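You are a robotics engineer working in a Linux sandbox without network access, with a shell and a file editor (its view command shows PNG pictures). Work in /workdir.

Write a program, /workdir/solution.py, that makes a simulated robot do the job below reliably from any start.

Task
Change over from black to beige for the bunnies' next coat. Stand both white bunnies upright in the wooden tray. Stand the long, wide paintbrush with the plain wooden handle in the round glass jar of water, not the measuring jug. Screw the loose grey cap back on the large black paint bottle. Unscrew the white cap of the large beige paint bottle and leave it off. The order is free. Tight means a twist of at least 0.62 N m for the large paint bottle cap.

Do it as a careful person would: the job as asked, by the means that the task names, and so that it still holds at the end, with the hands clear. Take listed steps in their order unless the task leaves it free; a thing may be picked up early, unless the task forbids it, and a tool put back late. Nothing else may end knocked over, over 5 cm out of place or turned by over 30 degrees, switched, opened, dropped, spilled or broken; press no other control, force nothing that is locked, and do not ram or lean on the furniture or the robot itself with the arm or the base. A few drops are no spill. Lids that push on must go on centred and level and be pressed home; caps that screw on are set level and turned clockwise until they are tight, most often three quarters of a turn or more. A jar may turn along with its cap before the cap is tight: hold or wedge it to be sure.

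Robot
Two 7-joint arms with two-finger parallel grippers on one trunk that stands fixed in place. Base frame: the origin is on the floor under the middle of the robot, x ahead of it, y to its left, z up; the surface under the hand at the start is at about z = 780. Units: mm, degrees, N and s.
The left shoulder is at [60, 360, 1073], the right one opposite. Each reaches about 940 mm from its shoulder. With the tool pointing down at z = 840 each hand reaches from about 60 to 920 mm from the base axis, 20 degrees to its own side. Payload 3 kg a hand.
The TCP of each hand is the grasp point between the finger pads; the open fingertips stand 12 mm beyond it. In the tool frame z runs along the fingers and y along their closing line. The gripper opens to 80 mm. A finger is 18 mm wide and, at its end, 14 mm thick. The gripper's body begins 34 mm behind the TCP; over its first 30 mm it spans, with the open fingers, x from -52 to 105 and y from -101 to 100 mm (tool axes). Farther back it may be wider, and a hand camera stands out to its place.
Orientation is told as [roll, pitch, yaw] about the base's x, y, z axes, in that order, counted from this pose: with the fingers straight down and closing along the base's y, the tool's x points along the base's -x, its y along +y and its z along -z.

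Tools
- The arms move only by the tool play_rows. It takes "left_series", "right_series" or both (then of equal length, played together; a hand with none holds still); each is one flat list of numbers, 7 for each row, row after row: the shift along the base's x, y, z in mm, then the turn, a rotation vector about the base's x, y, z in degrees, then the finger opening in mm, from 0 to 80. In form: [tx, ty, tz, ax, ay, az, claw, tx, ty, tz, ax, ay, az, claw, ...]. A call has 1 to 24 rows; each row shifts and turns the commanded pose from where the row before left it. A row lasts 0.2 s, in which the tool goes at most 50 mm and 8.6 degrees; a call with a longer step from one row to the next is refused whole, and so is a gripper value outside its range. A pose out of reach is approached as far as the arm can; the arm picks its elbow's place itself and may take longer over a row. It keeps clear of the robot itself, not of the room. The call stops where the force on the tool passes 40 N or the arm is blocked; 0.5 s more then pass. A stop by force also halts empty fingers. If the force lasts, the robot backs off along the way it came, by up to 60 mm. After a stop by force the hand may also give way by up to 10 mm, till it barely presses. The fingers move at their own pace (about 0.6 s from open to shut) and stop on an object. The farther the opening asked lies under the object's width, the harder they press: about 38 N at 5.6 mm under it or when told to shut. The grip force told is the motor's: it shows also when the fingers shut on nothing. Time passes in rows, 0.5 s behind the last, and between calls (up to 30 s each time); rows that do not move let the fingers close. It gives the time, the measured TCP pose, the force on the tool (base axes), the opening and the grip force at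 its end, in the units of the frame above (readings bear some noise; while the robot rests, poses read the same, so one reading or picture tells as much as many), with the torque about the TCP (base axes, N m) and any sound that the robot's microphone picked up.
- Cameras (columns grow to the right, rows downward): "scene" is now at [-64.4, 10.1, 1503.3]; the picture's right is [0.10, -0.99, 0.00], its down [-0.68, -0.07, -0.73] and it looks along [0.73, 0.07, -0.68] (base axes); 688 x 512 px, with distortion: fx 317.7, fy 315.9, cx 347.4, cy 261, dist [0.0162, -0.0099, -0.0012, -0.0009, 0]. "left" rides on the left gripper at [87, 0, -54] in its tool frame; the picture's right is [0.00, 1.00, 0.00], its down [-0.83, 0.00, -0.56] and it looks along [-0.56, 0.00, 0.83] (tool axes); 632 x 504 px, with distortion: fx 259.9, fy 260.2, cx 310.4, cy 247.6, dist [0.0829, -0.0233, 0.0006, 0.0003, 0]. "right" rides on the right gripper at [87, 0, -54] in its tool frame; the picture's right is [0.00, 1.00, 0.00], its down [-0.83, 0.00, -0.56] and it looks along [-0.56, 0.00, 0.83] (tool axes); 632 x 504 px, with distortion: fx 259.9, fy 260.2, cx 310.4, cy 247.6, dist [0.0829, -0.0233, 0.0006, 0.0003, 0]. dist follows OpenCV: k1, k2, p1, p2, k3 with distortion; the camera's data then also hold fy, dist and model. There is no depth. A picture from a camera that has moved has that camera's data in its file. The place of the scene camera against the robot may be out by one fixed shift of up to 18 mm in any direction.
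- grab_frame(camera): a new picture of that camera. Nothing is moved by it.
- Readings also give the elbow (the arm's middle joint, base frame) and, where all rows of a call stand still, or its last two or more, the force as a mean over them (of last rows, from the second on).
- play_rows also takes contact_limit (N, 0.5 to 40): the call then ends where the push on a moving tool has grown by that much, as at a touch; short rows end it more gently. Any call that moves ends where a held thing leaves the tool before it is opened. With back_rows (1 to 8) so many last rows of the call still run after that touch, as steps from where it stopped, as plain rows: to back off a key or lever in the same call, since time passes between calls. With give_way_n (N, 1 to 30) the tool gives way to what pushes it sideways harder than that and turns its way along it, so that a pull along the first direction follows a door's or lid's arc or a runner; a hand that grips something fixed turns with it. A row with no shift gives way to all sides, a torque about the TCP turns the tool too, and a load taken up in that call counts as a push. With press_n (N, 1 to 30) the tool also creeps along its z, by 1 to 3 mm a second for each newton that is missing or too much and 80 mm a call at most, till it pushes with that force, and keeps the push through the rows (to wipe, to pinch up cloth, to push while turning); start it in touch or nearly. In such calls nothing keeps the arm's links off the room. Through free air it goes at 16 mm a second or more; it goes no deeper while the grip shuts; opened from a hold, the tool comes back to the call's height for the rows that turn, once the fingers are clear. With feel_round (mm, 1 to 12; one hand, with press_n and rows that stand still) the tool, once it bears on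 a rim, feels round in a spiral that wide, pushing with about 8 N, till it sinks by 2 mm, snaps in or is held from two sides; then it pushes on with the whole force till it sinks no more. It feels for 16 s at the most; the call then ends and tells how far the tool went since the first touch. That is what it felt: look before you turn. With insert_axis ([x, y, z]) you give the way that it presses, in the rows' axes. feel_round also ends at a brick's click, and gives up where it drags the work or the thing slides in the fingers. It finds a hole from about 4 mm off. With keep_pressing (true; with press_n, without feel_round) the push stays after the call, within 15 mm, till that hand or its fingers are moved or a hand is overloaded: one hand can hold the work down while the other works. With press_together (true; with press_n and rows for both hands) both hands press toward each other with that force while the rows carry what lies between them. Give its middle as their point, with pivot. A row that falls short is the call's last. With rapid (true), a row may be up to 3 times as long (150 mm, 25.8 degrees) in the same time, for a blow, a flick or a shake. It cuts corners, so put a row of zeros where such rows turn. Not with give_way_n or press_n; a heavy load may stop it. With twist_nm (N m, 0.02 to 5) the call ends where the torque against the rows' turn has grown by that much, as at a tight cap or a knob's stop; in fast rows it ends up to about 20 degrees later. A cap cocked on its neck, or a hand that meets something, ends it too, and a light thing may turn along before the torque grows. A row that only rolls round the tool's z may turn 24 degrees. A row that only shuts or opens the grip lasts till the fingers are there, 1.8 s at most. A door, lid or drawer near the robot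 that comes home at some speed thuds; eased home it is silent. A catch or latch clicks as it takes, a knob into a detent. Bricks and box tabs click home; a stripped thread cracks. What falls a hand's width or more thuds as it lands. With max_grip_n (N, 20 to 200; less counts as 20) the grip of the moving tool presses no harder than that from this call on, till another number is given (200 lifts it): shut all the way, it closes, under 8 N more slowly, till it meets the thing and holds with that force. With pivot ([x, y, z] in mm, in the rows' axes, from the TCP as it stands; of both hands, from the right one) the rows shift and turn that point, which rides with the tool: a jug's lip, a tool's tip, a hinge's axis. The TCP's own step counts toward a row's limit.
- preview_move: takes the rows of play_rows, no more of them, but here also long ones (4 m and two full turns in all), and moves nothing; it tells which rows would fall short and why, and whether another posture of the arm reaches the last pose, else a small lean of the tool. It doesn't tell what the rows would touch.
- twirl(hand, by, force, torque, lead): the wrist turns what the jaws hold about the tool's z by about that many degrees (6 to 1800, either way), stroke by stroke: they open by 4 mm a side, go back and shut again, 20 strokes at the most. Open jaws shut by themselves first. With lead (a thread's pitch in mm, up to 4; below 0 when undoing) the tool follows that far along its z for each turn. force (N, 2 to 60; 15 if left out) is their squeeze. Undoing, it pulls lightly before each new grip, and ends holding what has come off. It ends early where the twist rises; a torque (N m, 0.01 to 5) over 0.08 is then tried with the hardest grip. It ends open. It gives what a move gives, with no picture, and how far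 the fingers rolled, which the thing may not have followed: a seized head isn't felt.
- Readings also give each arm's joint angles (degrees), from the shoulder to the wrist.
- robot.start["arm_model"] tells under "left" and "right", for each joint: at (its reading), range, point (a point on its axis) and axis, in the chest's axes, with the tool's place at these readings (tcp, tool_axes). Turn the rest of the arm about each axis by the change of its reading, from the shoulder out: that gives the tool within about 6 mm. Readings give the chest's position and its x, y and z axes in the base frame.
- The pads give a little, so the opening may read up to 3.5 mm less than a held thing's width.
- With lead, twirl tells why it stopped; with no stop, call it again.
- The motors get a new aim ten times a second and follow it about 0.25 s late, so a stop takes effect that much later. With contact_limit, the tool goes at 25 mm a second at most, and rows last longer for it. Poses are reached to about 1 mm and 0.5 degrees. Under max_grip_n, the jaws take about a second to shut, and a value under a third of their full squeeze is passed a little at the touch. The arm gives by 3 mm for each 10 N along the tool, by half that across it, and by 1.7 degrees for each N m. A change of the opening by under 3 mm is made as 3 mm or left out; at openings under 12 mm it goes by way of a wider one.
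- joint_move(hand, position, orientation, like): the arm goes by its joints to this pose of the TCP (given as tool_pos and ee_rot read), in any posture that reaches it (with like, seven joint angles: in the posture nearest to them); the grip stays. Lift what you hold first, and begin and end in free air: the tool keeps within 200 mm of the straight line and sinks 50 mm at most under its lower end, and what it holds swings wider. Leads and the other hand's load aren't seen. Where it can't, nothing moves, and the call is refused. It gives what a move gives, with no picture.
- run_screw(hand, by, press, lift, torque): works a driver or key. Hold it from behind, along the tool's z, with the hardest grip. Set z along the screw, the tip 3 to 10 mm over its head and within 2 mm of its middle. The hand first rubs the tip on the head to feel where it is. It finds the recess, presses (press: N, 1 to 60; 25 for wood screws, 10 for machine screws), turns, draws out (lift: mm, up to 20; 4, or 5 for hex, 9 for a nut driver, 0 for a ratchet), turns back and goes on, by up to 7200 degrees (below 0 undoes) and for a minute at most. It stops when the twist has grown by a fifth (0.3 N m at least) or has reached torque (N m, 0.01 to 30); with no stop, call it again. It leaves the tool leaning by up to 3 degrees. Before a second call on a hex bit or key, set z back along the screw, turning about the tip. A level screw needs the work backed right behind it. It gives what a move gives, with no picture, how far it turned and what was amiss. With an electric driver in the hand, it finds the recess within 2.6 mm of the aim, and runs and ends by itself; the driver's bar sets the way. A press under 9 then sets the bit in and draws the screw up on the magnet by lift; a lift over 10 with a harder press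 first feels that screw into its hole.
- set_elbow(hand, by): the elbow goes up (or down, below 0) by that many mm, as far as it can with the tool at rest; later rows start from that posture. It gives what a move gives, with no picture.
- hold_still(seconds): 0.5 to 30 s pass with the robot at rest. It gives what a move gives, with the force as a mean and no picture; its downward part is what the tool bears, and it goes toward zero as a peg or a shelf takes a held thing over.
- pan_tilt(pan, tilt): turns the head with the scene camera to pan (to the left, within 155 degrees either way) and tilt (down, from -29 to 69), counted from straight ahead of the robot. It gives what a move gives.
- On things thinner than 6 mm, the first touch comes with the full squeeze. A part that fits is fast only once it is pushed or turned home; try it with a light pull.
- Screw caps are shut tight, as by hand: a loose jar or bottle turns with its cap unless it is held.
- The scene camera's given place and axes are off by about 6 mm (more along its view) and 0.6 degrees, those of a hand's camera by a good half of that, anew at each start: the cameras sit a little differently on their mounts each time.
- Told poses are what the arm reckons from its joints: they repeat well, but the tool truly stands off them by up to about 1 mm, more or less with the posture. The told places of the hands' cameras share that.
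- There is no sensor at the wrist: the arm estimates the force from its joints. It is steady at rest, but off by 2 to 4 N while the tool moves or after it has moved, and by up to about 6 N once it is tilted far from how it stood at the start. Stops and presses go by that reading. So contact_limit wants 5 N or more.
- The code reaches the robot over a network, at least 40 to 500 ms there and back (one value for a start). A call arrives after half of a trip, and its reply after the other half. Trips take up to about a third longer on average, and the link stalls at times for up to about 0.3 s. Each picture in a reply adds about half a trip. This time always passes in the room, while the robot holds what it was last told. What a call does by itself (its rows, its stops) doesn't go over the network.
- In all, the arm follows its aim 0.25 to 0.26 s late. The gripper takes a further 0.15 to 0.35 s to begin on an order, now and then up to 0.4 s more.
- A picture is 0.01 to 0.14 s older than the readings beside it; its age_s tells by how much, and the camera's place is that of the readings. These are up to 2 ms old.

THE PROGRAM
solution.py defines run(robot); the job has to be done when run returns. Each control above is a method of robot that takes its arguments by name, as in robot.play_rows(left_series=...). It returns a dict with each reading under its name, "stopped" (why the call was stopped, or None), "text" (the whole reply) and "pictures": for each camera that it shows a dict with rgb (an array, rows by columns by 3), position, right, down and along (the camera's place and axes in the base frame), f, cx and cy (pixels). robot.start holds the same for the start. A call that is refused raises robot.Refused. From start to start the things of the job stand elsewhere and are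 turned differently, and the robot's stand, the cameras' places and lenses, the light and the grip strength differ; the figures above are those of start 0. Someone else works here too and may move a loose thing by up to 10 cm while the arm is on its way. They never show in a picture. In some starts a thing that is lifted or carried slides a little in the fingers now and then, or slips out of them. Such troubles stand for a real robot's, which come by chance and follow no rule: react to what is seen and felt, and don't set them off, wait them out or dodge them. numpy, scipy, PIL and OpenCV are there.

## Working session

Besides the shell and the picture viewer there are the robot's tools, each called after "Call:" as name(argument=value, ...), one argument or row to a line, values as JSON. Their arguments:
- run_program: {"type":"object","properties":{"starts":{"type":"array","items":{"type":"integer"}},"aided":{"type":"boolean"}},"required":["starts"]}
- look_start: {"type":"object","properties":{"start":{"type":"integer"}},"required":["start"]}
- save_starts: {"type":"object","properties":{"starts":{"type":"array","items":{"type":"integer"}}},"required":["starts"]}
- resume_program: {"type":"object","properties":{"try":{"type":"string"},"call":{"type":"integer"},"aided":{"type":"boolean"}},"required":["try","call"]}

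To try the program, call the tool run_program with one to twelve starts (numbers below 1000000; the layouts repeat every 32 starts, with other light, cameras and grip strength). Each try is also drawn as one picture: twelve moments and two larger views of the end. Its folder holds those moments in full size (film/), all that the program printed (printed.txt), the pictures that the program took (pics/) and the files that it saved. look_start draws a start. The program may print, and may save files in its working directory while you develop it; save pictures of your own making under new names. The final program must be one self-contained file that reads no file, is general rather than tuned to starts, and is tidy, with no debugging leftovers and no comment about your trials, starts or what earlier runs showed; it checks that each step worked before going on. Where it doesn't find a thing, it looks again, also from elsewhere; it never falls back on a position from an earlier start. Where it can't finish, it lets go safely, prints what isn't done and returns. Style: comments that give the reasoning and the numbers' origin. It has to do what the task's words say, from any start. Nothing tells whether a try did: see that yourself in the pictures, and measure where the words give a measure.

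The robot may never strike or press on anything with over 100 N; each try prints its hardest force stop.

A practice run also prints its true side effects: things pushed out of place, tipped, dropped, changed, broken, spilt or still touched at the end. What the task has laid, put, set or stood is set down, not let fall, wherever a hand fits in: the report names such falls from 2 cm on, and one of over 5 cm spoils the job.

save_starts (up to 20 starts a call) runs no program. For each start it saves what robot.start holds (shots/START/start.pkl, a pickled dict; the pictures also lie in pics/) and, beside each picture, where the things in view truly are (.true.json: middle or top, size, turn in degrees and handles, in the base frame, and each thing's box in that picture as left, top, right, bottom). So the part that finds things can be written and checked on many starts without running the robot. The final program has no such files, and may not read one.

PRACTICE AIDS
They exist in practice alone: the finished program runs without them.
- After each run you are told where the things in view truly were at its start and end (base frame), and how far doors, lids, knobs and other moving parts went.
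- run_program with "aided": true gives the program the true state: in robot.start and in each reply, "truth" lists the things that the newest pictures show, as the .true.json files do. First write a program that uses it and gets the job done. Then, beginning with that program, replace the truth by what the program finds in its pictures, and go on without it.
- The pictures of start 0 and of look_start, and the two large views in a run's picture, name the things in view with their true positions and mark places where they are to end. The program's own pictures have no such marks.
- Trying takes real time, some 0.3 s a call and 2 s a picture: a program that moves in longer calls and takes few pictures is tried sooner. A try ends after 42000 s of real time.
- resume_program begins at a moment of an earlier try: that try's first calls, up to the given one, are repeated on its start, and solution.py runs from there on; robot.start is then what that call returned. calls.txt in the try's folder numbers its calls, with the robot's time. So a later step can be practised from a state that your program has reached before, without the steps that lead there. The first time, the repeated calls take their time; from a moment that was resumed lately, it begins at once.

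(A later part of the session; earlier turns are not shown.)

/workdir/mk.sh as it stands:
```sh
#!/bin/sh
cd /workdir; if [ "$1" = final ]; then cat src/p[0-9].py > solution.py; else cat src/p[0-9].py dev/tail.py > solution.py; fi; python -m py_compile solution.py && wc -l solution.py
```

Call:
run_program(
  starts=[362,300,301,302,303,304,307],
  aided=true,
)

```text
start 362: the program ran to its end; ended at 161 s after 62 calls; force stops 0; side effects: none; picture: runs/069_start362/film.png
truly, at the start (base frame, mm): bunny figurine middle [634.0, 17.0, 810.0], turned 128.0 degrees; wooden tray top [334.0, 212.0, 785.0], turned -91.0 degrees; bunny figurine middle [688.0, 184.0, 810.0], turned 151.0 degrees; wide flat paintbrush middle [585.0, -356.0, 785.0], turned 82.0 degrees; rinse jar middle [325.0, -542.0, 828.0], turned -164.0 degrees; large paint bottle middle [627.0, -148.0, 851.0], turned -112.0 degrees; large paint bottle middle [463.0, 118.0, 851.0], turned 31.0 degrees; large paint bottle cap middle [463.0, 118.0, 919.0], turned 30.0 degrees; wooden tray middle [334.0, 212.0, 791.0], turned -91.0 degrees; large paint bottle cap middle [470.0, -250.0, 792.0], turned -90.0 degrees; banding wheel plate middle [650.0, 395.0, 820.0], turned to 0.0 degrees (shut 0.0, open 360.0); lower palette sheet middle [678.0, 41.0, 780.0], its own corners [[557.0, 178.0, 783.0], [568.0, -87.0, 781.0], [792.0, -90.0, 780.0], [787.0, 190.0, 786.0]], 100% lying open; upper palette sheet middle [682.0, 35.0, 781.0], its own corners [[556.0, 172.0, 783.0], [584.0, -111.0, 787.0], [798.0, -104.0, 785.0], [786.0, 188.0, 786.0]], 100% lying open; paint cup middle [695.0, -295.0, 798.0], turned -90.0 degrees; paint cup middle [675.0, -370.0, 798.0], turned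 -90.0 degrees; paint cup middle [713.0, -218.0, 798.0], turned -90.0 degrees
truly, at the end (base frame, mm): bunny figurine middle [634.0, 17.0, 810.0], turned 128.0 degrees; wooden tray top [334.0, 212.0, 785.0], turned -91.0 degrees; bunny figurine middle [688.0, 184.0, 810.0], turned 151.0 degrees; wide flat paintbrush middle [287.0, -540.0, 892.0], turned 0.0 degrees; rinse jar middle [325.0, -542.0, 828.0], turned -164.0 degrees; large paint bottle middle [627.0, -148.0, 851.0], turned -112.0 degrees; large paint bottle middle [463.0, 118.0, 851.0], turned 31.0 degrees; banding wheel plate middle [650.0, 395.0, 820.0], turned to 0.0 degrees (shut 0.0, open 360.0); banding wheel middle [650.0, 395.0, 797.0], turned -90.0 degrees; craft dryer middle [680.0, 594.0, 809.0], turned -135.0 degrees; wooden tray middle [334.0, 212.0, 791.0], turned -91.0 degrees; large paint bottle cap middle [463.0, 118.0, 919.0], turned 30.0 degrees; large paint bottle cap middle [470.0, -250.0, 792.0], turned -90.0 degrees; cleaning rag middle [633.0, -687.0, 781.0], its own corners [[541.0, -608.0, 781.0], [553.0, -775.0, 781.0], [720.0, -764.0, 783.0], [708.0, -597.0, 781.0]], 100% lying open
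truly, parts that move: banding wheel plate turns from 0 (shut) to 360 (open) degrees: 0 at the start, 0 to 0 on the way, 0 at the end; craft dryer switch slides from 0 (shut) to 12 (open) mm: 0 at the start, 0 to 0 on the way, 0 at the end
forced 12 seen 11
stands True
time 160 cpu 26 pictures 20

start 300: the program ran to its end; ended at 170 s after 77 calls; force stops 0; side effects: none; picture: runs/069_start300/film.png
truly, at the start (base frame, mm): bunny figurine middle [584.0, -27.0, 810.0], turned 32.0 degrees; wooden tray top [327.0, 323.0, 785.0], turned 114.0 degrees; bunny figurine middle [538.0, 136.0, 810.0], turned -173.0 degrees; wide flat paintbrush middle [535.0, -356.0, 785.0], turned 82.0 degrees; rinse jar middle [362.0, -442.0, 828.0], turned -92.0 degrees; large paint bottle middle [577.0, -148.0, 851.0], turned -113.0 degrees; large paint bottle middle [334.0, -19.0, 851.0], turned 103.0 degrees; large paint bottle cap middle [334.0, -19.0, 919.0], turned 103.0 degrees; paint cup middle [625.0, -370.0, 798.0], turned -90.0 degrees; paint cup middle [645.0, -295.0, 798.0], turned -90.0 degrees; large paint bottle cap middle [420.0, -250.0, 792.0], turned -90.0 degrees; lower palette sheet middle [627.0, 40.0, 780.0], its own corners [[505.0, 176.0, 782.0], [518.0, -89.0, 781.0], [742.0, -91.0, 780.0], [735.0, 189.0, 786.0]], 100% lying open; upper palette sheet middle [631.0, 33.0, 781.0], its own corners [[504.0, 170.0, 782.0], [535.0, -114.0, 786.0], [749.0, -104.0, 785.0], [734.0, 188.0, 787.0]], 100% lying open; paint cup middle [663.0, -218.0, 798.0], turned -90.0 degrees; small paint bottle cap middle [810.0, -415.0, 865.0], turned -76.0 degrees; wooden stir stick middle [725.0, -450.0, 781.0], turned -86.0 degrees
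truly, at the end (base frame, mm): bunny figurine middle [584.0, -27.0, 810.0], turned 32.0 degrees; wooden tray top [327.0, 323.0, 785.0], turned 114.0 degrees; bunny figurine middle [538.0, 136.0, 810.0], turned -173.0 degrees; wide flat paintbrush middle [322.0, -442.0, 895.0], turned 0.0 degrees; rinse jar middle [362.0, -442.0, 828.0], turned -92.0 degrees; large paint bottle middle [577.0, -148.0, 851.0], turned -113.0 degrees; large paint bottle middle [334.0, -19.0, 851.0], turned 103.0 degrees; banding wheel plate middle [600.0, 395.0, 820.0], turned to 0.0 degrees (shut 0.0, open 360.0); wooden tray middle [327.0, 323.0, 791.0], turned 114.0 degrees; large paint bottle cap middle [420.0, -250.0, 792.0], turned -90.0 degrees; banding wheel middle [600.0, 395.0, 797.0], turned -90.0 degrees; craft dryer middle [630.0, 594.0, 809.0], turned -135.0 degrees; paint cup middle [625.0, -370.0, 798.0], turned -90.0 degrees; paint cup middle [645.0, -295.0, 798.0], turned -90.0 degrees; cleaning rag middle [583.0, -687.0, 781.0], its own corners [[491.0, -608.0, 781.0], [503.0, -775.0, 781.0], [670.0, -764.0, 783.0], [658.0, -598.0, 781.0]], 100% lying open; fine paintbrush middle [753.0, -629.0, 862.0], turned 153.0 degrees
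truly, parts that move: banding wheel plate turns from 0 (shut) to 360 (open) degrees: 0 at the start, 0 to 0 on the way, 0 at the end; craft dryer switch slides from 0 (shut) to 12 (open) mm: 0 at the start, 0 to 0 on the way, 0 at the end
forced 16 seen 15
stands True
time 170 cpu 30 pictures 27

start 301: the program ran to its end; ended at 161 s after 71 calls; force stops 0; side effects: none; picture: runs/069_start301/film.png
truly, at the start (base frame, mm): bunny figurine middle [701.0, 229.0, 810.0], turned 145.0 degrees; wooden tray top [383.0, 430.0, 785.0], turned -104.0 degrees; bunny figurine middle [599.0, 133.0, 810.0], turned -153.0 degrees; wide flat paintbrush middle [585.0, -256.0, 785.0], turned 82.0 degrees; rinse jar middle [351.0, -361.0, 828.0], turned 75.0 degrees; large paint bottle middle [627.0, -48.0, 851.0], turned -112.0 degrees; large paint bottle middle [516.0, 126.0, 851.0], turned 108.0 degrees; large paint bottle cap middle [516.0, 126.0, 919.0], turned 108.0 degrees; paint cup middle [675.0, -270.0, 798.0], turned -90.0 degrees; lower palette sheet middle [677.0, 140.0, 780.0], its own corners [[555.0, 276.0, 783.0], [568.0, 11.0, 781.0], [792.0, 9.0, 780.0], [785.0, 290.0, 786.0]], 100% lying open; small paint bottle cap middle [860.0, -315.0, 865.0], turned -76.0 degrees; upper palette sheet middle [681.0, 133.0, 781.0], its own corners [[554.0, 270.0, 783.0], [585.0, -13.0, 787.0], [799.0, -4.0, 785.0], [784.0, 288.0, 787.0]], 100% lying open; paint cup middle [695.0, -195.0, 798.0], turned -90.0 degrees; small paint bottle cap middle [868.0, -383.0, 865.0], turned -91.0 degrees; banding wheel plate middle [650.0, 495.0, 820.0], turned to 0.0 degrees (shut 0.0, open 360.0); fine paintbrush middle [803.0, -529.0, 862.0], turned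 153.0 degrees
truly, at the end (base frame, mm): bunny figurine middle [701.0, 229.0, 810.0], turned 145.0 degrees; wooden tray top [383.0, 430.0, 785.0], turned -104.0 degrees; bunny figurine middle [599.0, 133.0, 810.0], turned -153.0 degrees; wide flat paintbrush middle [312.0, -361.0, 892.0], turned 4.0 degrees; rinse jar middle [351.0, -361.0, 828.0], turned 75.0 degrees; large paint bottle middle [627.0, -48.0, 851.0], turned -112.0 degrees; large paint bottle middle [516.0, 126.0, 851.0], turned 108.0 degrees; wooden tray middle [383.0, 430.0, 791.0], turned -104.0 degrees; banding wheel plate middle [650.0, 495.0, 820.0], turned to 0.0 degrees (shut 0.0, open 360.0); large paint bottle cap middle [470.0, -150.0, 792.0], turned -90.0 degrees; banding wheel middle [650.0, 495.0, 797.0], turned -90.0 degrees; paint cup middle [675.0, -270.0, 798.0], turned -90.0 degrees; large paint bottle cap middle [516.0, 126.0, 919.0], turned 108.0 degrees; cleaning rag middle [633.0, -587.0, 781.0], its own corners [[541.0, -508.0, 781.0], [553.0, -675.0, 781.0], [720.0, -664.0, 783.0], [708.0, -497.0, 781.0]], 100% lying open; craft dryer middle [680.0, 694.0, 809.0], turned -135.0 degrees
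truly, parts that move: banding wheel plate turns from 0 (shut) to 360 (open) degrees: 0 at the start, 0 to 0 on the way, 0 at the end
forced 16 seen 15
stands True
time 161 cpu 29 pictures 23

start 302: the program ran to its end; ended at 152 s after 63 calls; force stops 0; side effects: none; picture: runs/069_start302/film.png
truly, at the start (base frame, mm): bunny figurine middle [759.0, -44.0, 810.0], turned -170.0 degrees; wooden tray top [417.0, 373.0, 785.0], turned -90.0 degrees; bunny figurine middle [616.0, 109.0, 810.0], turned 73.0 degrees; wide flat paintbrush middle [635.0, -306.0, 785.0], turned 82.0 degrees; rinse jar middle [369.0, -545.0, 828.0], turned 83.0 degrees; large paint bottle middle [677.0, -98.0, 851.0], turned -113.0 degrees; large paint bottle middle [378.0, 106.0, 851.0], turned -92.0 degrees; large paint bottle cap middle [520.0, -200.0, 792.0], turned -90.0 degrees; large paint bottle cap middle [378.0, 106.0, 919.0], turned -92.0 degrees; paint cup middle [725.0, -320.0, 798.0], turned -90.0 degrees; paint cup middle [745.0, -245.0, 798.0], turned -90.0 degrees; lower palette sheet middle [727.0, 90.0, 780.0], its own corners [[605.0, 226.0, 783.0], [618.0, -39.0, 781.0], [842.0, -41.0, 780.0], [835.0, 239.0, 786.0]], 100% lying open; upper palette sheet middle [731.0, 83.0, 781.0], its own corners [[604.0, 220.0, 783.0], [635.0, -64.0, 785.0], [849.0, -55.0, 784.0], [834.0, 237.0, 787.0]], 100% lying open; paint cup middle [763.0, -168.0, 798.0], turned -90.0 degrees
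truly, at the end (base frame, mm): bunny figurine middle [759.0, -44.0, 810.0], turned -170.0 degrees; wooden tray top [417.0, 373.0, 785.0], turned -90.0 degrees; bunny figurine middle [616.0, 109.0, 810.0], turned 73.0 degrees; wide flat paintbrush middle [331.0, -545.0, 892.0], turned -1.0 degrees; rinse jar middle [369.0, -545.0, 828.0], turned 83.0 degrees; large paint bottle middle [677.0, -98.0, 851.0], turned -113.0 degrees; large paint bottle middle [378.0, 106.0, 851.0], turned -92.0 degrees; wooden tray middle [417.0, 373.0, 791.0], turned -90.0 degrees; banding wheel plate middle [700.0, 445.0, 820.0], turned to 0.0 degrees (shut 0.0, open 360.0); banding wheel middle [700.0, 445.0, 797.0], turned -90.0 degrees; large paint bottle cap middle [378.0, 106.0, 919.0], turned -92.0 degrees; craft dryer middle [730.0, 644.0, 809.0], turned -135.0 degrees; cleaning rag middle [683.0, -637.0, 781.0], its own corners [[591.0, -558.0, 781.0], [603.0, -725.0, 781.0], [770.0, -714.0, 783.0], [758.0, -548.0, 781.0]], 100% lying open
truly, parts that move: banding wheel plate turns from 0 (shut) to 360 (open) degrees: 0 at the start, 0 to 0 on the way, 0 at the end
forced 12 seen 11
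stands True
time 151 cpu 28 pictures 20

start 303: the program ran to its end; ended at 155 s after 63 calls; force stops 0; side effects: none; picture: runs/069_start303/film.png
truly, at the start (base frame, mm): bunny figurine middle [640.0, 105.0, 810.0], turned 6.0 degrees; wooden tray top [505.0, 416.0, 785.0], turned -92.0 degrees; bunny figurine middle [657.0, 196.0, 810.0], turned -3.0 degrees; wide flat paintbrush middle [635.0, -306.0, 785.0], turned 82.0 degrees; rinse jar middle [492.0, -502.0, 828.0], turned 121.0 degrees; large paint bottle middle [677.0, -98.0, 851.0], turned -112.0 degrees; large paint bottle middle [546.0, -105.0, 851.0], turned -85.0 degrees; large paint bottle cap middle [546.0, -105.0, 919.0], turned -85.0 degrees; large paint bottle cap middle [520.0, -200.0, 792.0], turned -90.0 degrees; paint cup middle [725.0, -320.0, 798.0], turned -90.0 degrees; paint cup middle [745.0, -245.0, 798.0], turned -90.0 degrees; paint cup middle [763.0, -168.0, 798.0], turned -90.0 degrees; lower palette sheet middle [727.0, 90.0, 780.0], its own corners [[605.0, 226.0, 782.0], [618.0, -39.0, 781.0], [842.0, -41.0, 780.0], [835.0, 240.0, 787.0]], 100% lying open; upper palette sheet middle [731.0, 83.0, 781.0], its own corners [[604.0, 220.0, 783.0], [635.0, -63.0, 787.0], [849.0, -54.0, 785.0], [834.0, 238.0, 787.0]], 100% lying open; small paint bottle cap middle [910.0, -365.0, 865.0], turned -76.0 degrees; wooden stir stick middle [825.0, -400.0, 781.0], turned -86.0 degrees
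truly, at the end (base frame, mm): bunny figurine middle [640.0, 105.0, 810.0], turned 6.0 degrees; wooden tray top [505.0, 416.0, 785.0], turned -92.0 degrees; bunny figurine middle [657.0, 196.0, 810.0], turned -3.0 degrees; wide flat paintbrush middle [454.0, -499.0, 892.0], turned -1.0 degrees; rinse jar middle [492.0, -502.0, 828.0], turned 121.0 degrees; large paint bottle middle [677.0, -98.0, 851.0], turned -112.0 degrees; large paint bottle middle [546.0, -105.0, 851.0], turned -85.0 degrees; wooden tray middle [505.0, 416.0, 791.0], turned -92.0 degrees; cleaning rag middle [683.0, -637.0, 781.0], its own corners [[591.0, -558.0, 781.0], [603.0, -725.0, 781.0], [770.0, -714.0, 783.0], [758.0, -547.0, 781.0]], 100% lying open; banding wheel plate middle [700.0, 445.0, 820.0], turned to 0.0 degrees (shut 0.0, open 360.0); banding wheel middle [700.0, 445.0, 797.0], turned -90.0 degrees; paint cup middle [725.0, -320.0, 798.0], turned -90.0 degrees; fine paintbrush middle [853.0, -579.0, 862.0], turned 153.0 degrees; large paint bottle cap middle [520.0, -200.0, 792.0], turned -90.0 degrees; large paint bottle cap middle [546.0, -105.0, 919.0], turned -85.0 degrees; craft dryer middle [730.0, 644.0, 809.0], turned -135.0 degrees
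truly, parts that move: banding wheel plate turns from 0 (shut) to 360 (open) degrees: 0 at the start, 0 to 0 on the way, 0 at the end
forced 12 seen 12
stands True
time 155 cpu 27 pictures 20

start 304: the program ran to its end; ended at 135 s after 63 calls; force stops 0; side effects: none; picture: runs/069_start304/film.png
truly, at the start (base frame, mm): bunny figurine middle [582.0, 264.0, 810.0], turned 61.0 degrees; wooden tray top [391.0, 665.0, 785.0], turned 101.0 degrees; bunny figurine middle [668.0, 131.0, 810.0], turned 29.0 degrees; wide flat paintbrush middle [585.0, -156.0, 785.0], turned 82.0 degrees; rinse jar middle [366.0, -306.0, 828.0], turned 14.0 degrees; large paint bottle middle [627.0, 52.0, 851.0], turned -113.0 degrees; large paint bottle middle [430.0, 286.0, 851.0], turned 131.0 degrees; large paint bottle cap middle [430.0, 286.0, 919.0], turned 131.0 degrees; large paint bottle cap middle [470.0, -50.0, 792.0], turned -90.0 degrees; paint cup middle [675.0, -170.0, 798.0], turned -90.0 degrees; paint cup middle [695.0, -95.0, 798.0], turned -90.0 degrees; paint cup middle [713.0, -18.0, 798.0], turned -90.0 degrees; small paint bottle cap middle [860.0, -215.0, 865.0], turned -76.0 degrees; wooden stir stick middle [775.0, -250.0, 781.0], turned -86.0 degrees; small paint bottle cap middle [868.0, -283.0, 865.0], turned -91.0 degrees; small paint bottle middle [860.0, -215.0, 823.0], turned -76.0 degrees
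truly, at the end (base frame, mm): bunny figurine middle [582.0, 264.0, 810.0], turned 61.0 degrees; wooden tray top [391.0, 665.0, 785.0], turned 101.0 degrees; bunny figurine middle [668.0, 131.0, 810.0], turned 29.0 degrees; wide flat paintbrush middle [328.0, -304.0, 892.0], turned -2.0 degrees; rinse jar middle [366.0, -306.0, 828.0], turned 14.0 degrees; large paint bottle middle [627.0, 52.0, 851.0], turned -113.0 degrees; large paint bottle middle [430.0, 286.0, 851.0], turned 131.0 degrees; large paint bottle cap middle [430.0, 286.0, 919.0], turned 131.0 degrees; wooden tray middle [391.0, 665.0, 791.0], turned 101.0 degrees; banding wheel plate middle [650.0, 595.0, 820.0], turned to 0.0 degrees (shut 0.0, open 360.0); banding wheel middle [650.0, 595.0, 797.0], turned -90.0 degrees; large paint bottle cap middle [470.0, -50.0, 792.0], turned -90.0 degrees; cleaning rag middle [633.0, -487.0, 781.0], its own corners [[541.0, -408.0, 781.0], [553.0, -575.0, 781.0], [720.0, -564.0, 783.0], [708.0, -398.0, 781.0]], 100% lying open; paint cup middle [675.0, -170.0, 798.0], turned -90.0 degrees
truly, parts that move: banding wheel plate turns from 0 (shut) to 360 (open) degrees: 0 at the start, 0 to 0 on the way, 0 at the end
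forced 12 seen 12
stands True
time 135 cpu 26 pictures 20

start 307: the program ran to its end; ended at 102 s after 38 calls; force stops 0; side effects: none; picture: runs/069_start307/film.png
truly, at the start (base frame, mm): bunny figurine middle [694.0, 157.0, 810.0], turned 84.0 degrees; wooden tray top [401.0, 260.0, 785.0], turned -105.0 degrees; bunny figurine middle [754.0, 29.0, 810.0], turned 36.0 degrees; wide flat paintbrush middle [635.0, -306.0, 785.0], turned 82.0 degrees; rinse jar middle [390.0, -394.0, 828.0], turned -160.0 degrees; large paint bottle middle [677.0, -98.0, 851.0], turned -112.0 degrees; large paint bottle middle [373.0, -140.0, 851.0], turned 51.0 degrees; large paint bottle cap middle [373.0, -140.0, 919.0], turned 51.0 degrees; large paint bottle cap middle [520.0, -200.0, 792.0], turned -90.0 degrees; lower palette sheet middle [727.0, 90.0, 780.0], its own corners [[605.0, 226.0, 783.0], [618.0, -39.0, 781.0], [842.0, -41.0, 780.0], [835.0, 240.0, 786.0]], 100% lying open; upper palette sheet middle [731.0, 83.0, 781.0], its own corners [[604.0, 220.0, 783.0], [635.0, -63.0, 787.0], [849.0, -54.0, 785.0], [834.0, 238.0, 787.0]], 100% lying open; wooden tray middle [401.0, 260.0, 791.0], turned -105.0 degrees; paint cup middle [725.0, -320.0, 798.0], turned -90.0 degrees
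truly, at the end (base frame, mm): bunny figurine middle [694.0, 157.0, 810.0], turned 84.0 degrees; wooden tray top [401.0, 260.0, 785.0], turned -105.0 degrees; bunny figurine middle [754.0, 29.0, 810.0], turned 36.0 degrees; wide flat paintbrush middle [680.0, -274.0, 785.0], turned 76.0 degrees; rinse jar middle [390.0, -394.0, 828.0], turned -160.0 degrees; large paint bottle middle [677.0, -98.0, 851.0], turned -112.0 degrees; large paint bottle middle [373.0, -140.0, 851.0], turned 51.0 degrees; paint cup middle [725.0, -320.0, 798.0], turned -90.0 degrees; paint cup middle [745.0, -245.0, 798.0], turned -90.0 degrees; large paint bottle cap middle [520.0, -200.0, 792.0], turned -90.0 degrees; wooden stir stick middle [825.0, -400.0, 781.0], turned -86.0 degrees; paint cup middle [763.0, -168.0, 798.0], turned -90.0 degrees; wooden stir stick middle [847.0, -412.0, 781.0], turned -93.0 degrees; small paint bottle middle [910.0, -365.0, 823.0], turned -76.0 degrees; small paint bottle cap middle [910.0, -365.0, 865.0], turned -76.0 degrees; cleaning rag middle [683.0, -637.0, 781.0], its own corners [[591.0, -558.0, 781.0], [603.0, -725.0, 781.0], [770.0, -714.0, 783.0], [758.0, -547.0, 781.0]], 100% lying open
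truly, parts that move: banding wheel plate turns from 0 (shut) to 360 (open) degrees: 0 at the start, 0 to 0 on the way, 0 at the end
TROUBLE the right hand did not get to its goal: stopped in row 12 (right hand): the force on the tool changed by as much as was asked; the commanded pose now lies on the row's line, as far along as the tool got
time 102 cpu 26 pictures 15
```

```bash
cd /workdir && cp dev/final_v3.py solution.py; grep -H "SLID\|stop\|TROUBLE" runs/069_*/log.txt | cut -c6-140
```

```text
069_start300/log.txt: 128.8   SLID BRUSH 1 1 -0 44 opening 7.1 of 7.1
069_start300/log.txt: 135.2   SLID BRUSH 6 -1 10 46 opening 7.1 of 7.1
069_start300/log.txt: 138.5   SLID BRUSH 5 -0 11 18 opening 7.1 of 7.1
069_start300/log.txt: 140.6   SLID BRUSH 3 -0 1 7 opening 7.1 of 7.1
069_start301/log.txt: 118.7   SLID BRUSH 0 -1 -1 5 opening 7.9 of 7.9
069_start301/log.txt: 125.0   SLID BRUSH 4 0 10 16 opening 7.9 of 7.9
069_start301/log.txt: 131.7   SLID BRUSH 3 1 2 1 opening 7.9 of 7.9
069_start302/log.txt: 114.2   SLID BRUSH 5 -0 8 11 opening 8.2 of 8.2
069_start302/log.txt: 120.0   SLID BRUSH 3 -0 1 -0 opening 8.2 of 8.2
069_start303/log.txt: 116.5   SLID BRUSH 4 -0 8 11 opening 8.3 of 8.3
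069_start303/log.txt: 122.8   SLID BRUSH 3 0 -0 -1 opening 8.3 of 8.3
069_start304/log.txt: 102.0   SLID BRUSH 4 -0 8 11 opening 8.1 of 8.1
069_start304/log.txt: 107.0   SLID BRUSH 3 -1 1 -1 opening 8.1 of 8.1
069_start307/log.txt: 101.5    stop right 631.9 -342.3 801.1 19.4 -3.2 0.0 81.8 | stopped in row 12 (right hand): the force on the tool
069_start307/log.txt: 101.5 TROUBLE the right hand did not get to its goal: stopped in row 12 (right hand): the force on the tool chang
069_start362/log.txt: 119.8   SLID BRUSH 3 -0 8 11 opening 8.2 of 8.2
069_start362/log.txt: 126.4   SLID BRUSH 3 -0 2 -0 opening 8.2 of 8.2
```

```bash
cd /workdir && tail -16 runs/069_start307/log.txt | cut -c1-210; grep "TRUE wide" runs/069_start307/log.txt; tail -7 runs/069_start307/calls.txt
```

```text
  74.2   find jar v8+3
  74.2 inspect jar JAR(391 -394 780 y0 r0 c0.52 e1.07) err 1.0 -0.5
  79.3   at right 624 -289 970 0 -0 0 -50 q 2 10 5 121 -1 49 58
  82.6   at right 617 -306 970 0 -0 0 5 q -3 9 8 123 -2 48 1
  86.0   at right 627 -322 970 0 -0 0 60 q -7 10 12 121 -3 48 -55
  86.0   find brush v11+3 BRUSH(636 -306 780 y82 r0 c1.21 e0.80) err 1.2 0.5 BRUSH(626 -364 780 y264 r0 c0.94 e0.68) err -9.5 -58.0
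  86.0   find brush v11+3
  86.0 inspect brush BRUSH(636 -306 780 y82 r0 c1.21 e0.80) err 1.2 0.5
  86.0 grasp -12 ('right', '-35 0 16', 'cost 0')
  97.4   at right 629 -359 848 20 -3 0 82 q -20 25 17 124 24 34 -106
  97.4   find brush v14+1 BRUSH(637 -294 780 y82 r0 c1.19 e1.05) err 2.0 12.0 BRUSH(632 -341 780 y264 r0 c1.02 e0.65) err -3.2 -34.8
  97.4 still brush True
 101.5       TRUE wide flat paintbrush 680 -274 785 yaw 76.0 tilt 126
 101.5    stop right 631.9 -342.3 801.1 19.4 -3.2 0.0 81.8 | stopped in row 12 (right hand): the force on the tool changed by as much as was asked; the commanded pose now lies on the row's line, as far along as
 101.5   goal 631 -340 796 20 -3 0 82 is 632 -342 801 19 -3 0 82 joints -18 31 18 122 23 27 -106
 101.5 TROUBLE the right hand did not get to its goal: stopped in row 12 (right hand): the force on the tool changed by as much as was asked; the commanded pose now lies on the row's line, as far along as the t
   0.0       TRUE wide flat paintbrush 635 -306 785 yaw 82.0 tilt 1
 101.5       TRUE wide flat paintbrush 680 -274 785 yaw 76.0 tilt 126
32 86.0 s play_rows
33 86.3 s grab_frame
34 89.3 s play_rows
35 91.6 s play_rows
36 97.4 s play_rows
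37 97.8 s grab_frame
38 101.5 s play_rows
```

```bash
cd /workdir && ./mk.sh final && awk 'length>105' solution.py; grep -nE '_log|pickle|truth|open\(' solution.py; python3 -m pyflakes solution.py 2>&1 | head -5; cp solution.py dev/final_v4.py; diff dev/final_v3.py dev/final_v4.py | grep -c '^[<>]'; sed -n 1,34p solution.py
```

```text
1872 solution.py
python3.13: No module named pyflakes
44
"""Change the paint over from black to beige.

Both bunnies go into the tray, the grey cap is screwed onto the black bottle, the
white cap comes off the beige bottle and the wide brush is stood in the water jar.

Things are found with the hand cameras by matching simple models of their colours
and outlines. Every grasp is chosen from a family of grasps by how much room it
leaves round the hand and how far the joints stay from their limits. Each step is
checked by a fresh look before the next begins. One that goes wrong raises Trouble;
the hands then let go, the bench is surveyed again and the step is begun anew.

Units are mm, degrees and N. A pose is a 4 x 4 matrix in the base frame.
"""
from collections import namedtuple
from contextlib import suppress
from functools import cached_property
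from itertools import product

import cv2
import numpy as np
from scipy import ndimage
from scipy.optimize import minimize
from scipy.spatial.transform import Rotation

TABLE = 780.0                       # height of the bench top
ABOVE_BOTTLES = TABLE + 165         # a capped bottle is 151 mm tall
OPEN = 80.0                         # widest opening of the fingers
DOWN = np.diag([-1.0, 1.0, -1.0])   # tool axes with the fingers straight down
UP = np.array([0.0, 0.0, 1.0])


class Trouble(Exception):
    """A step did not go as planned."""
```

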